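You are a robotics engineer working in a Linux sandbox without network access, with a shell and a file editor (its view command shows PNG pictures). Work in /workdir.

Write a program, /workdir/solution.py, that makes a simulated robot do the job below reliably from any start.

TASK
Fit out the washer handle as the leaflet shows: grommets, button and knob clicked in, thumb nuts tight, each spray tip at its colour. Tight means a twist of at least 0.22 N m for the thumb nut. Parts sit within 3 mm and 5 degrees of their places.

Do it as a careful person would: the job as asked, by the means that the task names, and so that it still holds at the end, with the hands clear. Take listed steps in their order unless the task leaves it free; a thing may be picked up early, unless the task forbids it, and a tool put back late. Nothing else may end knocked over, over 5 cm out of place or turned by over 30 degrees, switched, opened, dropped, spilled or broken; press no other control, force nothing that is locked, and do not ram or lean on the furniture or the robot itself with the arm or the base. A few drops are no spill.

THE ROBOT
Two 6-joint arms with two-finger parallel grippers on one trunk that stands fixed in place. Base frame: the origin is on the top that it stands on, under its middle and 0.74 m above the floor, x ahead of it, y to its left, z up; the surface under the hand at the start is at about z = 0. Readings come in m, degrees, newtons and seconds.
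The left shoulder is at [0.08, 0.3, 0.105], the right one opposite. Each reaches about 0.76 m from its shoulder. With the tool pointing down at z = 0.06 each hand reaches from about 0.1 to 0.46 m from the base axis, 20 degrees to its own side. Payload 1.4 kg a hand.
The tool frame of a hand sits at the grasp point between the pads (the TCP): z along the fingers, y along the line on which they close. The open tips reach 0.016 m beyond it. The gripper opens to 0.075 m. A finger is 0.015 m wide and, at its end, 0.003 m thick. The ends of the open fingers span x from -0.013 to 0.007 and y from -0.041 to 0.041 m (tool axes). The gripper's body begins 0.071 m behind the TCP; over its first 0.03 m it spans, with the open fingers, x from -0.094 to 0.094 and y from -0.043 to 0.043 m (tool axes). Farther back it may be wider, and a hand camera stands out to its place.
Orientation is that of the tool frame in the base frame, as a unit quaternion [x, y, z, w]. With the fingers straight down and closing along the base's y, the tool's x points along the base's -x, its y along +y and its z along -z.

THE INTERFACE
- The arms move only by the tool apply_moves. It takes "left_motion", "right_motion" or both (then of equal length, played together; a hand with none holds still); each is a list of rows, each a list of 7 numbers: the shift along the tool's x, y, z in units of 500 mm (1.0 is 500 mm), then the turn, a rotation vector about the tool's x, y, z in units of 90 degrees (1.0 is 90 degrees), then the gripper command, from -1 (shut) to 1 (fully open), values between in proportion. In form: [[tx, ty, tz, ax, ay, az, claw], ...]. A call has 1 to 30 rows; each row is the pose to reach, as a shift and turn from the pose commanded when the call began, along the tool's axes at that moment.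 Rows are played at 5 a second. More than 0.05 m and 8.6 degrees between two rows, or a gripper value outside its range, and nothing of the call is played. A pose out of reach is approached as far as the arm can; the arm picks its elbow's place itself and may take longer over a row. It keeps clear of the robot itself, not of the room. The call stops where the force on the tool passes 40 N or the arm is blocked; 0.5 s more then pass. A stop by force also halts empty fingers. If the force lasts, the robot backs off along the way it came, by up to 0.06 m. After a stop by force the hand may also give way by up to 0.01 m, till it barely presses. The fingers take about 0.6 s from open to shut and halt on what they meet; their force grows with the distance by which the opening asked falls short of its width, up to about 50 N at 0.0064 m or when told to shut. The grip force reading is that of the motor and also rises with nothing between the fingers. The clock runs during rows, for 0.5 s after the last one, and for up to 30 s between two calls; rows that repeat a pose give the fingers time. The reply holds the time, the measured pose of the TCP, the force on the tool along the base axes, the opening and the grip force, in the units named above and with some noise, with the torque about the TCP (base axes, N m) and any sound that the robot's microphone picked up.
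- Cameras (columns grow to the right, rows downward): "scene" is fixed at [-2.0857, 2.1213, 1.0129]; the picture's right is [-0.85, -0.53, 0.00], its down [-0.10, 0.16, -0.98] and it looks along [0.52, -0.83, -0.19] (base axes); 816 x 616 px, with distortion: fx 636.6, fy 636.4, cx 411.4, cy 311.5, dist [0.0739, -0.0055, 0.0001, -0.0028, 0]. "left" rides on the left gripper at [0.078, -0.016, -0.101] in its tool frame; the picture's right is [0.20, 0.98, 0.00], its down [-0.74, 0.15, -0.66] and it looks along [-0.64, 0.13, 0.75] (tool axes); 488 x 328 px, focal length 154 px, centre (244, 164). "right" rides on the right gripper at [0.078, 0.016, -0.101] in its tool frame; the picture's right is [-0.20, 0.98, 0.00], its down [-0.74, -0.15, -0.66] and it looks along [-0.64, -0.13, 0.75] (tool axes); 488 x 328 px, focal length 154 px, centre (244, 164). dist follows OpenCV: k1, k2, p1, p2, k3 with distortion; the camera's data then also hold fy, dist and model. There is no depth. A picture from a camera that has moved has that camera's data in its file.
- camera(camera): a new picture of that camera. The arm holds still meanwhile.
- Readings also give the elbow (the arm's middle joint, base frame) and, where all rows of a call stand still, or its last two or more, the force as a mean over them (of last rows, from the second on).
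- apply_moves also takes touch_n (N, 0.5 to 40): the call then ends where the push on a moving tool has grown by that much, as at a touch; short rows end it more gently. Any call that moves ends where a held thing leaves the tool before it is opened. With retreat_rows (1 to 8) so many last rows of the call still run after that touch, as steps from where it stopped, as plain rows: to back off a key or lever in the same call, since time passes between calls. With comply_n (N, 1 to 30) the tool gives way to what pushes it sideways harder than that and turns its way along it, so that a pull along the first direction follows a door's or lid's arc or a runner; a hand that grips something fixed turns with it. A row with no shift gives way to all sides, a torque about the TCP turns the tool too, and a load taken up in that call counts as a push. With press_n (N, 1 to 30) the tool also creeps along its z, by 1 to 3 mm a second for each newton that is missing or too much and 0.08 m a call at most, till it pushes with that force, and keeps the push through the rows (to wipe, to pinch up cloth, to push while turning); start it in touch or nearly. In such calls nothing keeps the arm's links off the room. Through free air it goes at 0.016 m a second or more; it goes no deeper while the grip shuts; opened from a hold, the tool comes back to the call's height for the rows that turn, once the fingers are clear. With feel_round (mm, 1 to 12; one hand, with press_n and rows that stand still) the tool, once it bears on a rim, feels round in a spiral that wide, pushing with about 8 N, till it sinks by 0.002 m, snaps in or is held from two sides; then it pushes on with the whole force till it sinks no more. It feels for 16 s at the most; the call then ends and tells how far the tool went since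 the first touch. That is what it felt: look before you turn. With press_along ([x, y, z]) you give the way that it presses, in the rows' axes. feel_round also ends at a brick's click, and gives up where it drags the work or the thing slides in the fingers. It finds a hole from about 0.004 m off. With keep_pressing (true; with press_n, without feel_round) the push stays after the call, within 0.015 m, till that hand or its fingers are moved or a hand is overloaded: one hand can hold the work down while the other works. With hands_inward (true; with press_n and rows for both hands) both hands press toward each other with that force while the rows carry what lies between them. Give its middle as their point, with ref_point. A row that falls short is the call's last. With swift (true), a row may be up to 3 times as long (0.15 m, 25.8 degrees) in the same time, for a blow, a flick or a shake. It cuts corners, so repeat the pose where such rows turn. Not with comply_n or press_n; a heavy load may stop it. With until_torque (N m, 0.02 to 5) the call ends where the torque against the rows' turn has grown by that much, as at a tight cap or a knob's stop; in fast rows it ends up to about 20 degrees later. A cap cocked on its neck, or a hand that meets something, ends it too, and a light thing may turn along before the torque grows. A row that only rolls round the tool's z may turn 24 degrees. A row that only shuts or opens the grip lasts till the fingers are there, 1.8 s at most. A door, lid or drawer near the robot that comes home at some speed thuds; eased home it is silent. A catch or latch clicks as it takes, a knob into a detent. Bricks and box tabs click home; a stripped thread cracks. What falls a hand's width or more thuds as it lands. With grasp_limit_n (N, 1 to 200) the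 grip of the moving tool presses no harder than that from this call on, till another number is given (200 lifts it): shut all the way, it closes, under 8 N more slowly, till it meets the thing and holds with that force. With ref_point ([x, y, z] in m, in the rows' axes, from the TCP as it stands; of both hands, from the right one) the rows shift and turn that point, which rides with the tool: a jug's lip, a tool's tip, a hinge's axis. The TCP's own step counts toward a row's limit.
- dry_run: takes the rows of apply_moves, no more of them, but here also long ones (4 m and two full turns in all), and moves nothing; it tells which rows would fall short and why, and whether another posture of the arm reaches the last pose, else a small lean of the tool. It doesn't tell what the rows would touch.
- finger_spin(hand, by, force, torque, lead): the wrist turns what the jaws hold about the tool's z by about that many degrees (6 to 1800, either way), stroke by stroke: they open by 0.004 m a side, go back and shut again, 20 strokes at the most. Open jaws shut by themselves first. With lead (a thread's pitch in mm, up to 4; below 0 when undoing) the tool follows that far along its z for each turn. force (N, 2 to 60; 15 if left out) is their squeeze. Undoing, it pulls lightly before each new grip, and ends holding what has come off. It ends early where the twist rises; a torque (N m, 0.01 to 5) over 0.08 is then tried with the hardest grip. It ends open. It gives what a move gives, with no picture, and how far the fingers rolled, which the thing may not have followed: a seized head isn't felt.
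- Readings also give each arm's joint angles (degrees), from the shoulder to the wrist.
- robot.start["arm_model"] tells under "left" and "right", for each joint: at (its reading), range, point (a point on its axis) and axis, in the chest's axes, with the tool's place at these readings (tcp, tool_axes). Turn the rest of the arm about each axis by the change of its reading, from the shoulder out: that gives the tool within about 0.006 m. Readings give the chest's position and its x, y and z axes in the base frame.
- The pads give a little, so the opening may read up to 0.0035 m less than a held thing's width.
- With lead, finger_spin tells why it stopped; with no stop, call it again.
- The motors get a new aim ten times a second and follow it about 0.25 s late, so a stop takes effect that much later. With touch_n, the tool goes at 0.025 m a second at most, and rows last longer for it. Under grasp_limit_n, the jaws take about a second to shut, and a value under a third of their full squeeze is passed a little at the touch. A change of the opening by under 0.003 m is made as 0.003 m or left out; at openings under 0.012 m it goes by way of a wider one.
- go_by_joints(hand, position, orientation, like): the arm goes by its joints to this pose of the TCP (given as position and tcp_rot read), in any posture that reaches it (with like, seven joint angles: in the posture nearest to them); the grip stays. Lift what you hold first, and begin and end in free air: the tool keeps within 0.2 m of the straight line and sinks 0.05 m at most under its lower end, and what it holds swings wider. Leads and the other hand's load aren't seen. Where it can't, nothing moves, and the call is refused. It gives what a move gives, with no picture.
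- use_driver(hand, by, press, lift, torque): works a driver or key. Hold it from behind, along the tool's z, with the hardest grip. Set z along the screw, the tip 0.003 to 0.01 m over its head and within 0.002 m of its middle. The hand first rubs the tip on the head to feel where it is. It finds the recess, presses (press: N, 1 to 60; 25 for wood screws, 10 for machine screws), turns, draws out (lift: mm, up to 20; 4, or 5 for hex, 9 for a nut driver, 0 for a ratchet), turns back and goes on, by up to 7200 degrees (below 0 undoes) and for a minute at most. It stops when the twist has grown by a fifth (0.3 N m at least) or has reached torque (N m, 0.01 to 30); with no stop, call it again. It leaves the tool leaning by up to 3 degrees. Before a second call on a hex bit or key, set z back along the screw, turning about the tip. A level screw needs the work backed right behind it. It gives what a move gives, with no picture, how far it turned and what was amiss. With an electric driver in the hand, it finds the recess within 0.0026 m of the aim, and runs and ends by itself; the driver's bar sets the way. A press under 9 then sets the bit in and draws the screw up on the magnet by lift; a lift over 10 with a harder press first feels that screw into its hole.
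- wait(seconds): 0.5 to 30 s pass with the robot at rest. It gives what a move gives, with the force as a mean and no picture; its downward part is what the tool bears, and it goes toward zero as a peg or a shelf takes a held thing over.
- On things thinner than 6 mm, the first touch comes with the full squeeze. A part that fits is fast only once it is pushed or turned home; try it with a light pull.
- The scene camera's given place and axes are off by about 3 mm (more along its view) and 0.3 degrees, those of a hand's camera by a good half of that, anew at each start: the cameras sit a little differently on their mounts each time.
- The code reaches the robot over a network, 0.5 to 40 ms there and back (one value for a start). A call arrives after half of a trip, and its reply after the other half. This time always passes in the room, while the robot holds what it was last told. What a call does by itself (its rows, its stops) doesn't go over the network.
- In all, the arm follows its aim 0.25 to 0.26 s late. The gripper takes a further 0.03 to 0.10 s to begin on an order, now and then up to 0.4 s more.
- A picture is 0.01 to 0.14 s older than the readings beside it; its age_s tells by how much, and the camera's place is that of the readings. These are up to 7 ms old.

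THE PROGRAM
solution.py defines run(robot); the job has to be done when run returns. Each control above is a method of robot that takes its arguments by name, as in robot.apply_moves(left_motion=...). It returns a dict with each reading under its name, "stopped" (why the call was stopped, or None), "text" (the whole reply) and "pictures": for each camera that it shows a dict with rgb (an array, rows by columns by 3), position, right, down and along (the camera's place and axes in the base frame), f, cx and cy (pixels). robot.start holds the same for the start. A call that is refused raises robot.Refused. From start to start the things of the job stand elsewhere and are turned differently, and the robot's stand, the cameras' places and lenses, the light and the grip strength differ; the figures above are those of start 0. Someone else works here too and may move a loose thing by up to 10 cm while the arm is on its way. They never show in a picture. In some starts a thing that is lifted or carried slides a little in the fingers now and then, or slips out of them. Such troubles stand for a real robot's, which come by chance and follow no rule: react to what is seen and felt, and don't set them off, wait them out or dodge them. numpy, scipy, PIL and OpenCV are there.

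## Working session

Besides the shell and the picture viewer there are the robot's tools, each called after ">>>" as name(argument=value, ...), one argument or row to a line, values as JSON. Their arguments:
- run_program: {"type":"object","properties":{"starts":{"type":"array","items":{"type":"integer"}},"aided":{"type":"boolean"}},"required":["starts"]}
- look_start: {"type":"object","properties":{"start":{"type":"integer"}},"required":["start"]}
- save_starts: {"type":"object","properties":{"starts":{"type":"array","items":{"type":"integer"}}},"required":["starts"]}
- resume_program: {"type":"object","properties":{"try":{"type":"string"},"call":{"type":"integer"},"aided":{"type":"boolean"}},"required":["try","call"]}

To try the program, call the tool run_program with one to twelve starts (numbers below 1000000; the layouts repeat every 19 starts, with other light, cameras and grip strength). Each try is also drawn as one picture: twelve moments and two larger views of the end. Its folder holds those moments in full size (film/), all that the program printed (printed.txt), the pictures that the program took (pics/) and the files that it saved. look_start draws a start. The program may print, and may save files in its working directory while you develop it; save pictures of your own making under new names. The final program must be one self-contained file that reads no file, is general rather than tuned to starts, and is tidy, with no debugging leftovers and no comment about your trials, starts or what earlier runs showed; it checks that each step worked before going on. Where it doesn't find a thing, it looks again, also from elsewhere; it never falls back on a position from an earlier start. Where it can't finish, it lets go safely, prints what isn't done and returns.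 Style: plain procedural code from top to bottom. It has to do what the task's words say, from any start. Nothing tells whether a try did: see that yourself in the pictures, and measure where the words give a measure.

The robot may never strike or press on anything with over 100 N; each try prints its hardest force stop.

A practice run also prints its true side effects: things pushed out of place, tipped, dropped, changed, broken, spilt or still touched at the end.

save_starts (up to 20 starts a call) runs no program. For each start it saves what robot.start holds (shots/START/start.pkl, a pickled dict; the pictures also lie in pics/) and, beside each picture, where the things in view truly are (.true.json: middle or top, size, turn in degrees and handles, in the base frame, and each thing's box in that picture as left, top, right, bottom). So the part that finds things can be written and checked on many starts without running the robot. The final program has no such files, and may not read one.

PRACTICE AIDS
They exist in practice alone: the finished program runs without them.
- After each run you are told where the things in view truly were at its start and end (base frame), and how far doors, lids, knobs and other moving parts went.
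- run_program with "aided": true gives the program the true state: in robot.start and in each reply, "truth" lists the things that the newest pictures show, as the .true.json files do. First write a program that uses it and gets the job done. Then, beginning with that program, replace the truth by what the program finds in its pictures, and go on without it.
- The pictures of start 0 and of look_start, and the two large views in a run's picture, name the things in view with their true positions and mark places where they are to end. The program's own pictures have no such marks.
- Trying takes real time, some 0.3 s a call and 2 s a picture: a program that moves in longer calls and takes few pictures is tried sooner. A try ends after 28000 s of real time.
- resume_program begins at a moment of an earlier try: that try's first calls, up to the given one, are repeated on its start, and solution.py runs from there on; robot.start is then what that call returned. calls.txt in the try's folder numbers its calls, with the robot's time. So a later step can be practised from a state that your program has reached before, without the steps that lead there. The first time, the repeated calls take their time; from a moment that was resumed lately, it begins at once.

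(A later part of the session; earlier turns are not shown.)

```bash
cd /workdir; cat src/p2_scene.py src/p4_parts.py
```

```text
# ---------------------------------------------------------------- shapes and their edges


def box(x0, x1, y0, y1, z0, z1, paint=None, pose=None):
    return Record(kind="box", low=np.array([x0, y0, z0]), high=np.array([x1, y1, z1]), paint=paint, pose=pose)


def drum(radius, z0, z1, paint=None, x=0.0, y=0.0, bore=0.0, pose=None):
    return Record(kind="drum", low=np.array([x - radius, y - radius, z0]), high=np.array([x + radius, y + radius, z1]),
                  at=np.array([x, y]), radius=radius, bore=bore, paint=paint, pose=pose)


def placed(solids, T):
    return [Record(**{**vars(solid), "pose": T if solid.pose is None else T @ solid.pose}) for solid in solids]


def distance_to(solid, points):
    """How far points lie outside a solid; negative inside it."""
    if solid.pose is not None:
        points = (points - solid.pose[:3, 3]) @ solid.pose[:3, :3]
    out = np.maximum(solid.low - points, points - solid.high)
    if solid.kind == "drum":
        out = np.stack([norm(points[..., :2] - solid.at) - solid.radius, out[..., 2]], -1)
    return norm(np.maximum(out, 0)) + np.minimum(out.max(-1), 0)


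def segment(a, b, gap):
    """Points along an edge, each with the edge's direction."""
    a, b = np.array(a, float), np.array(b, float)
    count = max(1, int(norm(b - a) / gap))
    along = (np.arange(count)[:, None] + 0.5) / count
    return np.hstack([a + along * (b - a), np.tile(unit(b - a), (count, 1))])


def circle(x, y, z, radius, gap):
    t = np.linspace(0, 2 * np.pi, max(8, int(6.3 * radius / gap)), endpoint=False)
    return np.c_[x + radius * np.cos(t), y + radius * np.sin(t), z + 0 * t, -np.sin(t), np.cos(t), 0 * t]


def rectangle(x0, x1, y0, y1, z, gap, inset=0.0):
    corners = np.array([[x0, y0, z], [x1, y0, z], [x1, y1, z], [x0, y1, z], [x0, y0, z]])
    return np.vstack([segment(a + unit(b - a) * inset, b - unit(b - a) * inset, gap)
                      for a, b in zip(corners, corners[1:])])


def with_contrast(edges, contrast=(0, 0, 0)):
    """Add how the colour changes from outside to inside an outline; zeros where that is not known."""
    return np.hstack([edges, np.tile(unit(np.array(contrast, float)), (len(edges), 1))])


def ray_spans(solid, starts, ways, shrink=0.0):
    """Where rays enter and leave a solid, in multiples of their ways; a miss enters after it leaves."""
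    if solid.pose is not None:
        starts, ways = (starts - solid.pose[:3, 3]) @ solid.pose[:3, :3], ways @ solid.pose[:3, :3]
    ways = ways + 1e-12
    axes = slice(0, 3) if solid.kind == "box" else slice(2, 3)
    a = (solid.low[axes] + shrink - starts[..., axes]) / ways[..., axes]
    b = (solid.high[axes] - shrink - starts[..., axes]) / ways[..., axes]
    enter, leave = np.minimum(a, b).max(-1), np.maximum(a, b).min(-1)
    if solid.kind == "box":
        return enter, leave
    x, y, dx, dy = starts[..., 0] - solid.at[0], starts[..., 1] - solid.at[1], ways[..., 0], ways[..., 1]
    dd, along, off = dx * dx + dy * dy, x * dx + y * dy, x * x + y * y
    square = along * along - dd * (off - (solid.radius - shrink) ** 2)
    root = np.sqrt(np.maximum(square, 0))
    enter = np.maximum((-along - root) / dd, enter)
    leave = np.where(square > 0, np.minimum((root - along) / dd, leave), enter - 1)
    if solid.bore:
        root = np.sqrt(np.maximum(along * along - dd * (off - (solid.bore + shrink) ** 2), 0))
        inner, outer = (-along - root) / dd, (root - along) / dd
        enter, leave = (np.where((enter > inner) & (enter < outer), outer, enter),
                        np.where((leave > inner) & (leave < outer), inner, leave))
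    return enter, leave


def hidden(points, eye, solids, shrink=0.0002):
    covered = np.zeros(len(points), bool)
    for solid in solids:
        enter, leave = ray_spans(solid, points, eye - points, shrink)
        covered |= (leave > np.maximum(enter, 0)) & (enter < 1)
    return covered


# ---------------------------------------------------------------- the handle on its board

BOARD_Z, RACK_Z, PANEL_Z = 0.012, 0.032, 0.0462
TIP_COLOURS = ["red", "yellow", "green", "white", "blue"]
TIP_HOLES = [np.array([0.06, 0.1 - 0.05 * k]) for k in range(5)]
BUTTON_HOLE, SPINDLE, CLEANER_HOLE = np.array([-0.04, 0.065]), np.array([-0.04, 0.0]), np.array([-0.04, -0.065])
STUD_X, PIN_X, STUD_Y = -0.06, -0.03, 0.145
RACK_HOLES = [np.array([-0.105 + 0.05 * k, -0.34]) for k in range(5)]
LABEL_X = 0.0334

BOARD = box(-0.14, 0.18, -0.43, 0.43, 0, BOARD_Z)
RACK = box(-0.125, 0.165, -0.355, -0.325, BOARD_Z, RACK_Z)
PANEL = box(-0.09, 0.09, -0.19, 0.19, PANEL_Z - 0.004, PANEL_Z)
TUBES = [box(-0.12, 0.15, s * 0.19 - 0.016, s * 0.19 + 0.016, BOARD_Z, 0.04) for s in (-1, 1)]
TUBES.append(box(0.133, 0.167, -0.19, 0.19, BOARD_Z, 0.04))
FIXTURE = [BOARD, RACK, PANEL] + TUBES
BENCH = box(-1, 1, -2, 2, -0.2, 0)
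POSTS = [drum(0.003, PANEL_Z, PANEL_Z + height, x=x, y=y) for height, x, y in
         [(0.021, STUD_X, STUD_Y), (0.021, STUD_X, -STUD_Y), (0.009, PIN_X, STUD_Y), (0.009, PIN_X, -STUD_Y),
          (0.012, *SPINDLE)]]
# The leaflet and the washing behind the board.
BACKDROP = [box(0, 0.2, -0.22, 0.22, -0.1, 0.33, pose=frame([0.198, 0, 0], rot_y(36 * DEG))),
            box(0.205, 0.42, -0.51, -0.25, 0, 0.07), box(0.24, 0.42, -0.51, -0.25, 0, 0.145)]

LABEL_COLOURS = np.array([(180, 35, 35), (220, 185, 30), (50, 140, 60), (200, 200, 200), (50, 80, 180)])
PANEL_EDGES = np.vstack(
    [with_contrast(rectangle(-0.09, 0.09, -0.19, 0.19, PANEL_Z, 0.008, 0.004), (-1, -1, -1)),
     with_contrast(circle(*BUTTON_HOLE, PANEL_Z, 0.0102, 0.003)),
     with_contrast(circle(*CLEANER_HOLE, PANEL_Z, 0.0033, 0.002), (-1, -1, -1))]
    + [with_contrast(circle(*hole, PANEL_Z, 0.0095, 0.004)) for hole in TIP_HOLES]
    + [with_contrast(rectangle(LABEL_X - 0.0079, LABEL_X + 0.0079, y - 0.0204, y + 0.0204, PANEL_Z + 0.0005,
                               0.003, 0.003), colour - 62) for (_, y), colour in zip(TIP_HOLES, LABEL_COLOURS)])
BOARD_EDGES = np.vstack(
    [with_contrast(rectangle(-0.137, 0.177, -0.427, 0.427, BOARD_Z, 0.008, 0.004), (0.5, 0.6, 1)),
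     with_contrast(rectangle(-0.125, 0.165, -0.355, -0.325, RACK_Z, 0.008, 0.002))]
    + [with_contrast(circle(*hole, RACK_Z, 0.006, 0.004)) for hole in RACK_HOLES])


def board_edges():
    """The board's edges in the work frame, which moves with the handle."""
    return np.c_[apply(job.board, BOARD_EDGES[:, :3]), BOARD_EDGES[:, 3:]]


def rack_holes():
    return apply(job.board, np.c_[RACK_HOLES, [RACK_Z] * len(RACK_HOLES)])[:, :2]


# ---------------------------------------------------------------- pictures

POSE_NOISE = np.diag(np.r_[[0.0006] * 3, [0.15 * DEG] * 3] ** 2)


def project(view, points):
    local = (points - view.pose[:3, 3]) @ view.pose[:3, :3]
    return local[..., :2] / np.maximum(local[..., 2:], 1e-3) * view.f + view.centre, local[..., 2]


def sample(image, pixels, how=cv2.INTER_LINEAR):
    pixels = pixels.astype(np.float32)
    return cv2.remap(image, pixels[..., 0], pixels[..., 1], how)


def in_sight(view, pixels, depth):
    """Whether pixels lie in the picture and are not covered by the hand."""
    height, width = view.free.shape
    u, v = np.clip(pixels[..., 0], 0, width - 1), np.clip(pixels[..., 1], 0, height - 1)
    return (depth > 0.02) & view.free[np.rint(v).astype(int), np.rint(u).astype(int)]


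def find_edges(view, edges, reach):
    """Search the picture across each model edge. Gives the edges found, their pixels, normals and weights."""
    pixels, depth = project(view, edges[:, :3])
    keep = np.flatnonzero(in_sight(view, pixels, depth))
    if not len(keep):
        return keep, np.zeros((0, 2)), np.zeros((0, 2)), np.zeros(0)
    pixels = pixels[keep]
    along = unit(project(view, edges[keep, :3] + 1e-4 * edges[keep, 3:6])[0] - pixels)
    normals = along[:, ::-1] * [1, -1]
    offsets = np.arange(-reach - 1, reach + 1.01, 0.5)
    grid = pixels[:, None] + offsets[:, None] * normals[:, None]
    profile = sum(sample(view.image, grid + k * along[:, None], cv2.INTER_CUBIC) for k in (-0.5, 0.5)) / 2
    change, contrast, offsets = profile[:, 2:] - profile[:, :-2], edges[keep, None, 6:9], offsets[2:-2]
    slope = np.where(contrast.any(-1), np.maximum(np.sum(change * contrast, -1), 0), norm(change))
    left, mid, right = slope[:, :-2], slope[:, 1:-1], slope[:, 2:]
    score = np.where((mid >= left) & (mid >= right), np.sqrt(mid) * np.exp(-(offsets / reach) ** 2 * 0.6), 0)
    best = (np.arange(len(keep)), score.argmax(1))
    offset = offsets[best[1]] + 0.25 * (left - right)[best] / np.minimum((left - 2 * mid + right)[best], -1e-6)
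    weights = np.where((score[best] > 0) & (mid[best] > 7), np.minimum(mid[best] / 22, 1), 0)
    return keep, pixels + normals * offset[:, None], normals, weights


def edge_misses(view, points, pixels, normals):
    """How far the found edges lie from the points, and how a shift of each point changes that."""
    at, depth = project(view, points)
    gradient = np.c_[normals * view.f, -np.sum(normals * (at - view.centre), 1)] / depth[:, None]
    return np.sum((pixels - at) * normals, 1), gradient @ view.pose[:3, :3].T


def fit_camera(view, start, doubt, reaches, edges=None):
    """Fit the camera's pose to some edges, or all the fixture's. Gives the fit's weight, its hits and their share."""
    expected, prior = view.pose, np.linalg.inv(doubt)
    view.pose, eye = start, start[:3, 3]
    edges = np.vstack([PANEL_EDGES, board_edges()]) if edges is None else edges
    edges = edges[norm(edges[:, :3] - eye) < 0.5]
    edges = edges[~hidden(edges[:, :3], eye, view.covers)]
    for reach in reaches:
        keep, pixels, normals, weights = find_edges(view, edges, reach)
        points = edges[keep, :3]
        if reach > 6:
            on_label = np.abs(points[:, 2] - PANEL_Z - 0.0005) < 1e-4
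            weights = weights * edges[keep, 6:].any(1) * np.where(on_label, 0.3, 1)
        for _ in range(3):
            miss, gradient = edge_misses(view, points, pixels, normals)
            J = -np.hstack([gradient, cross(points - view.pose[:3, 3], gradient)])
            w = weights / (1 + (miss / (0.22 * reach)) ** 2) ** (2 if reach < 6 else 1) / (0.4 * min(reach, 6)) ** 2
            H = J.T @ (J * w[:, None])
            step = np.linalg.solve(H + prior, J.T @ (w * miss) + prior @ step_between(view.pose, expected))
            view.pose = nudged(view.pose, step)
    hits = np.sum((np.abs(miss) < 0.6) & (weights > 0))
    return H, hits, hits / max(len(keep), 1)


def snapshot(arm):
    """A picture of the arm's camera, placed where the calibration expects it."""
    picture = job.robot.camera(camera=arm.name)["pictures"][arm.name]
    read = frame(picture["position"], np.c_[picture["right"], picture["down"], picture["along"]])
    q = solve_joints(arm.side, read @ inverse(arm.mount))
    if not np.isnan(q).any():
        arm.lag, arm.q = np.clip(arm.lag + q - arm.q, -BACKLASH, BACKLASH), q
    view = Record(arm=arm, image=picture["rgb"].astype(np.float32), f=picture["f"], q=arm.q, lag=arm.lag,
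                  centre=np.array([picture["cx"], picture["cy"]]) - 0.5, width=arm.width,
                  torque=weight_torque(arm.side, arm.q), covers=[*FIXTURE], free=free_of_hand(arm, arm.width), maps=None)
    expect_camera(view)
    for part in job.parts:
        if part.pose is not None:
            view.covers += placed(part.kind.solids, tool_pose(arm) @ arm.grip if part is arm.held else part.pose)
    return view


def expect_camera(view):
    view.pose, J = camera_model(view.arm, view.q, view.lag, view.torque, view.arm.model)
    view.doubt = J @ view.arm.doubt @ J.T + POSE_NOISE


def sighting(view, weight):
    return view.q, view.lag, view.torque, view.pose, weight @ np.linalg.inv(np.eye(6) + POSE_NOISE @ weight)


def learn_from(view, weight):
    arm = view.arm
    arm.sightings.append(sighting(view, weight))
    if len(arm.sightings) > 60:
        del arm.sightings[job.random.integers(14, 44)]
    calibrate(arm, 3 if len(arm.sightings) < 6 else 1)


def place_camera(view):
    """Find the camera's pose in a picture: near where it is expected, or else farther round. Gives the fit's weight."""
    expect_camera(view)
    expected, fits = view.pose, []
    blur = np.sqrt(np.trace(view.doubt[:3, :3]) / 0.16 ** 2 + np.trace(view.doubt[3:, 3:])) * view.f
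    for leeway, widest, handicap in ((2, 2.2 * blur, 0.0), (12, max(2.2 * blur, 10), 0.1)):
        if all(fit[0] < 0.7 for fit in fits):
            view.pose, reaches = expected, [r for r in (14, 9, 6, 4) if r < widest] + [3, 2, 1.5]
            weight, hits, share = fit_camera(view, expected, view.doubt * leeway, reaches)
            fits.append(((share - handicap) * (hits > 24), weight, view.pose))
    share, weight, pose = max(fits, key=lambda fit: fit[0])
    view.fitted = share > 0.45
    view.pose = pose if view.fitted else expected
    note(*["UNFIT %d %.2f" % (hits, share)] * (not view.fitted), *["wide"] * bool(view.fitted and pose is not fits[0][2]))
    return weight


def look(arm, learn=True):
    """Take a picture, find the camera's pose in it and correct the arm's calibration by that."""
    view = snapshot(arm)
    weight = place_camera(view)
    if view.fitted and learn:
        learn_from(view, weight)
    arm.fix = view.pose @ inverse(camera_model(arm, view.q, view.lag, view.torque, arm.model)[0])
    return view


def recalibrate(arm, views):
    """Fit the arm's first pictures again, now that its calibration tells well where to search."""
    weights = [place_camera(view) for view in views]
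    arm.sightings = [sighting(view, weight) for view, weight in zip(views, weights) if view.fitted] or arm.sightings
    arm.fix = np.eye(4)
    calibrate(arm)
    calibrate(arm)


def sight_fingers(view):
    """Learn from the open fingers' outline how the camera sits on the hand."""
    arm = view.arm
    own = Record(image=view.image, f=view.f, centre=view.centre, free=np.ones_like(view.free), covers=[],
                 pose=camera_mount(arm))
    edges = finger_edges(arm.side, view.width)
    weight, _, share = fit_camera(own, own.pose, np.diag(MODEL_SPREAD[MOUNT] ** 2), (4, 3, 2, 1.5), edges)
    if share > 0.75:
        arm.finger_sightings.append((step_between(arm.mount, own.pose), weight / 12))


def top_view(view, xs, ys, z):
    grid = np.stack(np.broadcast_arrays(xs[:, None], ys[None, :], z), -1)
    pixels, depth = project(view, grid)
    return np.where(in_sight(view, pixels, depth)[..., None], sample(view.image, pixels), np.float32(70))


def find_panel(arm):
    """Find the panel by its row of coloured labels, with no calibration to go by. Gives the view."""
    view = snapshot(arm)
    cell, expected, guesses = 0.003, view.pose, []
    pattern = np.full((14, 92, 3), 62, np.float32)
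    for k, colour in enumerate(LABEL_COLOURS[::-1]):
        left = round(39 + (k - 2) * 0.05 / cell)
        pattern[4:10, left:left + 14] = colour
    xs, ys = np.arange(-0.15, 0.25, cell), np.arange(-0.4, 0.4, cell)
    spread = np.array([0, 0, 0.008, 3 * DEG, 3 * DEG, 5 * DEG])
    for attempt in range(240):
        near = guesses[attempt % 4][1] if attempt >= 120 else expected
        view.pose = nudged(near, job.random.normal(size=6) * spread * (0.3 if attempt >= 120 else 1))
        match = cv2.matchTemplate(top_view(view, xs, ys, PANEL_Z), pattern, cv2.TM_CCOEFF_NORMED)
        _, score, _, (column, row) = cv2.minMaxLoc(np.nan_to_num(match))
        guesses.append((score, shifted(view.pose, [LABEL_X - xs[row] - 6.5 * cell, -ys[column] - 45.5 * cell, 0])))
        guesses.sort(key=lambda guess: -guess[0])
    fits, labels = [], frame([LABEL_X, 0, PANEL_Z])
    for k, tilt in enumerate(np.arange(-9, 9.1, 1.5) * DEG):
        view.pose, start = expected, labels @ frame([0, 0, 0], rot_y(tilt)) @ inverse(labels) @ guesses[k % 3][1]
        fits.append((*fit_camera(view, start, view.doubt, (20, 15, 10, 7, 5, 4, 3, 2, 1.5)[k % 2:]), view.pose))
    weight, hits, share, view.pose = max(fits, key=lambda fit: fit[1])
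    if guesses[0][0] < 0.5 or hits < 150 or share < 0.6:
        return None
    view.fitted = True
    learn_from(view, weight)
    calibrate(arm, 3)
    return view


def make_arm(name, side):
    right, along = unit(np.array([0.2028 * side, 0.9792, 0])), unit(np.array([-0.643, 0.1332 * side, 0.7541]))
    right = unit(right - along * (right @ along))
    mean = MODEL_MEAN.copy()
    mean[:2] = [-0.3, -0.1]
    return Record(name=name, side=side, q=None, aim=None, lag=np.zeros(6), claw=1.0, anchored=False, calls=0,
                  parked=False, fix=np.eye(4), mean=mean, model=mean.copy(), spread=MODEL_SPREAD.copy(),
                  doubt=np.diag(MODEL_SPREAD ** 2), sightings=[], finger_sightings=[], held=None, grip=None,
                  first_grip=None, failures=[], white=None,
                  mount=frame([0.078, -0.0161 * side, -0.1013], np.c_[right, cross(along, right), along]))


# ---------------------------------------------------------------- the parts' shapes

PAINTS = TIP_COLOURS + ["orange", "lime", "black", "grey", "brass", "steel", "hole", "other"]
RED, YELLOW, GREEN, WHITE, BLUE, ORANGE, LIME, BLACK, GREY, BRASS, STEEL, HOLE, OTHER = range(len(PAINTS))


def faced(edges, left, right, paints, sharp):
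    """Edges with the normals and paints of the faces to their left and right, and whether they show as creases."""
    columns = [np.broadcast_to(column, (len(edges), np.shape(column)[-1])) for column in (left, right, paints, [sharp])]
    return np.hstack([edges] + columns)


def lathe(profile, lobes=0.0, sides=36):
    """The edges of a turned body. The profile runs from bottom to top as (radius, height, paint above) in mm."""
    angles = np.arange(sides) * 2 * np.pi / sides
    rings = []
    for radius, height, _ in profile:
        radius = radius - lobes * (radius > 12) * (1 - np.cos(6 * angles)) / 2
        rings.append(np.c_[radius * np.cos(angles), radius * np.sin(angles), height + 0 * angles] / 1000)
    normals = [unit(cross(np.roll(a + b, -1, 0) - a - b, np.roll(b - a, -1, 0) + b - a) * 1e6)
               for a, b in zip(rings, rings[1:])]
    edges = []
    for k, (a, b) in enumerate(zip(rings, rings[1:])):
        paint = profile[k][2]
        for share in segment([0, 0, 0], [1, 0, 0], 0.0022 / norm(b - a)[0])[:, 0]:
            if abs(b - a)[0, 2] > 0.0012:
                edges.append(faced(np.c_[a + share * (b - a), unit(b - a)], np.roll(normals[k], 1, 0), normals[k],
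                                   [paint, paint], 0))
        if k:
            chord = np.roll(a, -1, 0) - a
            ring = faced(np.c_[a + chord / 2, unit(chord)], normals[k], normals[k - 1], [paint, profile[k - 1][2]],
                         paint != profile[k - 1][2])
            edges.append(ring[::max(1, int(0.0022 / norm(chord).mean()))])
    return np.vstack(edges)


def block_edges(blocks):
    """The edges of a body made of boxes, without those where two boxes join flush."""
    edges = []
    for n, block in enumerate(blocks):
        for k, i, j in itertools.product(range(3), (-1, 1), (-1, 1)):
            along, left, right = np.eye(3)[k], i * np.eye(3)[(k + 1) % 3], j * np.eye(3)[(k + 2) % 3]
            along, half = along * i * j, (block.high - block.low) / 2
            middle = block.low + half + (left + right) * half
            row = segment(middle - along * (half - 0.001), middle + along * (half - 0.001), 0.0035)
            outside = [row[:, :3] + 0.0005 * (a - b) for a, b in ((left, right), (right, left))]
            free = np.all([distance_to(other, points) > 0 for other in blocks for points in outside], 0)
            edges.append(faced(row[free], left, right, [block.paint] * 2, n < 2))
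    return np.vstack(edges)


def make_kind(name, solids, edges, skin, turns):
    """A kind of part. Turns tells how often it repeats round its axis; zero for a round one."""
    volumes = [np.prod(solid.high - solid.low) for solid in solids]
    centre = np.average([(solid.low + solid.high) / 2 for solid in solids], 0, volumes)
    faces, rests = ConvexHull(skin).equations, [UP]
    for face in faces:
        foot = centre - (face[:3] @ centre + face[3]) * face[:3]
        up = -face[:3] if turns == 1 else np.array([norm(face[:2]), 0, -face[2]])
        if (faces[:, :3] @ foot + faces[:, 3]).max() < 1e-6 and max(rest @ up for rest in rests) < np.cos(9 * DEG):
            rests.append(up)
    low, high = skin.min(0), skin.max(0)
    middle = (low + high) / 2 * ([1, 1, 1] if turns == 1 else UP)
    return Record(name=name, solids=solids, edges=edges, skin=skin, turns=turns, rests=rests, centre=centre,
                  middle=middle, height=high[2], radius=norm(skin - middle).max(), paint=solids[np.argmax(volumes)].paint)


def turned_kind(name, profile, lobes=0.0):
    steps = [(a, b) for a, b in zip(profile, profile[1:]) if b[1] - a[1] > 0.9]
    solids = [drum((a[0] + b[0] - lobes * (a[0] > 12)) / 2000, a[1] / 1000, b[1] / 1000, a[2]) for a, b in steps]
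    skin = np.vstack([circle(0, 0, z / 1000, r / 1000, r * 5.2e-4)[:, :3] for r, z, paint in profile
                      if r > 2.9 and paint != HOLE])
    return make_kind(name, solids, lathe(profile, lobes), skin, 6 if lobes else 0)


def bracket_kind(name, paint, blocks):
    """A plate with two holes, the one for the stud at its origin, and blocks (in mm) on its far end."""
    blocks = [box(*np.array(block) / 1000, paint) for block in [(-18, 64, -16, 16, 0, 7.8)] + blocks]
    edges = [block_edges(blocks)]
    for x in (0, PIN_X - STUD_X):
        edges.append(faced(circle(x, 0, blocks[0].high[2], 0.0035, 0.0018), UP, UP, [HOLE, paint], 1))
        edges.append(faced(circle(x, 0, 0, 0.0035, 0.0018), -UP, -UP, [paint, HOLE], 1))
    corners = [corner for block in blocks for corner in itertools.product(*zip(block.low, block.high))]
    return make_kind(name, blocks, np.vstack(edges), np.vstack([corners, edges[0][::5, :3]]), 1)


TIPS = [turned_kind(TIP_COLOURS[paint] + " spray tip", [
    (0, 0, BRASS), (4.6, 0, BRASS), (5.5, 1.5, BRASS), (5.5, 16, paint), (10.2, 16, paint), (10.3, 29, paint),
    (8.8, 34, paint), (2.8, 34, STEEL), (0, 34, STEEL)]) for paint in range(5)]
CLEANER = turned_kind("tip cleaner", [(0, 0, STEEL), (3, 0, STEEL), (3, 17.7, ORANGE), (7.4, 17.7, ORANGE),
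                                      (7.4, 38, ORANGE), (5, 42, ORANGE), (0, 42, ORANGE)])
GROMMET = turned_kind("grommet", [(0, 0, HOLE), (6, 0, BLACK), (9.3, 0, BLACK), (9.4, 7.8, BLACK), (13.5, 7.8, BLACK),
                                  (13.5, 15, BLACK), (6, 15, HOLE), (0, 15, HOLE)])
NUT = turned_kind("thumb nut", [(0, 0, HOLE), (3, 0, BLACK), (9.9, 0, BLACK), (9.9, 6, BLACK), (15.8, 6, BLACK),
                                (17, 7.5, BLACK), (17, 15.4, BLACK), (14.3, 18, BLACK), (0, 18, BLACK)], 2.7)
BUTTON = turned_kind("stop button", [(0, 0, BLACK), (9.8, 0, BLACK), (9.8, 10, BLACK), (13.4, 10, BLACK), (13.4, 18, BLACK),
                                     (10.8, 18, RED), (10.8, 21.5, RED), (5, 23.3, RED), (0, 23.3, RED)])
KNOB = turned_kind("soap knob", [(0, 0, HOLE), (3.3, 0, BLUE), (15, 0, BLUE), (14.9, 16, BLUE), (12.9, 18, BLUE),
                                 (0, 18, BLUE)])
HOOK = bracket_kind("hose hook", LIME, [(54.3, 64, -15.8, 15.8, 7.8, 55), (64, 84, -15.8, 15.8, 48, 55)])
HOLDER = bracket_kind("gun holder", GREY, [(52.2, 64, -21.5, 21.5, 7.8, 19), (53, 63, -21.3, -13.5, 19, 51.3),
                                           (53, 63, 13.5, 21.3, 19, 51.3)])


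def outline(view, kind, pose, covers=()):
    """A part's edges as a camera would see them, with the paints to their left and right."""
    eye = apply(inverse(pose), view.pose[:3, 3])
    rays = unit(eye - kind.edges[:, :3])
    facing = np.sum(kind.edges[:, 6:12].reshape(-1, 2, 3) * rays[:, None], -1)
    front = facing > 0
    keep = (front[:, 0] != front[:, 1]) | ((facing > 0.22).all(1) & (kind.edges[:, 14] > 0))
    edges, front, rays = kind.edges[keep], front[keep], rays[keep]
    beside = edges[:, :3] + unit(cross(rays, edges[:, 3:6])) * np.where(front[:, :1], -0.0007, 0.0007)
    nearest, behind = np.full(len(edges), np.inf), np.full(len(edges), OTHER)
    for solid in kind.solids:
        enter, leave = ray_spans(solid, beside, -rays, 0.0003)
        first = (leave > enter) & (enter < nearest)
        nearest, behind = np.where(first, enter, nearest), np.where(first, solid.paint, behind)
    paints = np.where(front, edges[:, 12:14], behind[:, None]).astype(int)
    points = apply(pose, edges[:, :3])
    keep = (nearest > -0.004) & ((paints[:, 0] != paints[:, 1]) | (edges[:, 14] > 0))
    keep &= norm(cross(rays, edges[:, 3:6])) > 0.3
    keep[keep] = ~hidden(points[keep], view.pose[:3, 3], covers, 0.0006)
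    return edges[keep, :6], paints[keep]
```

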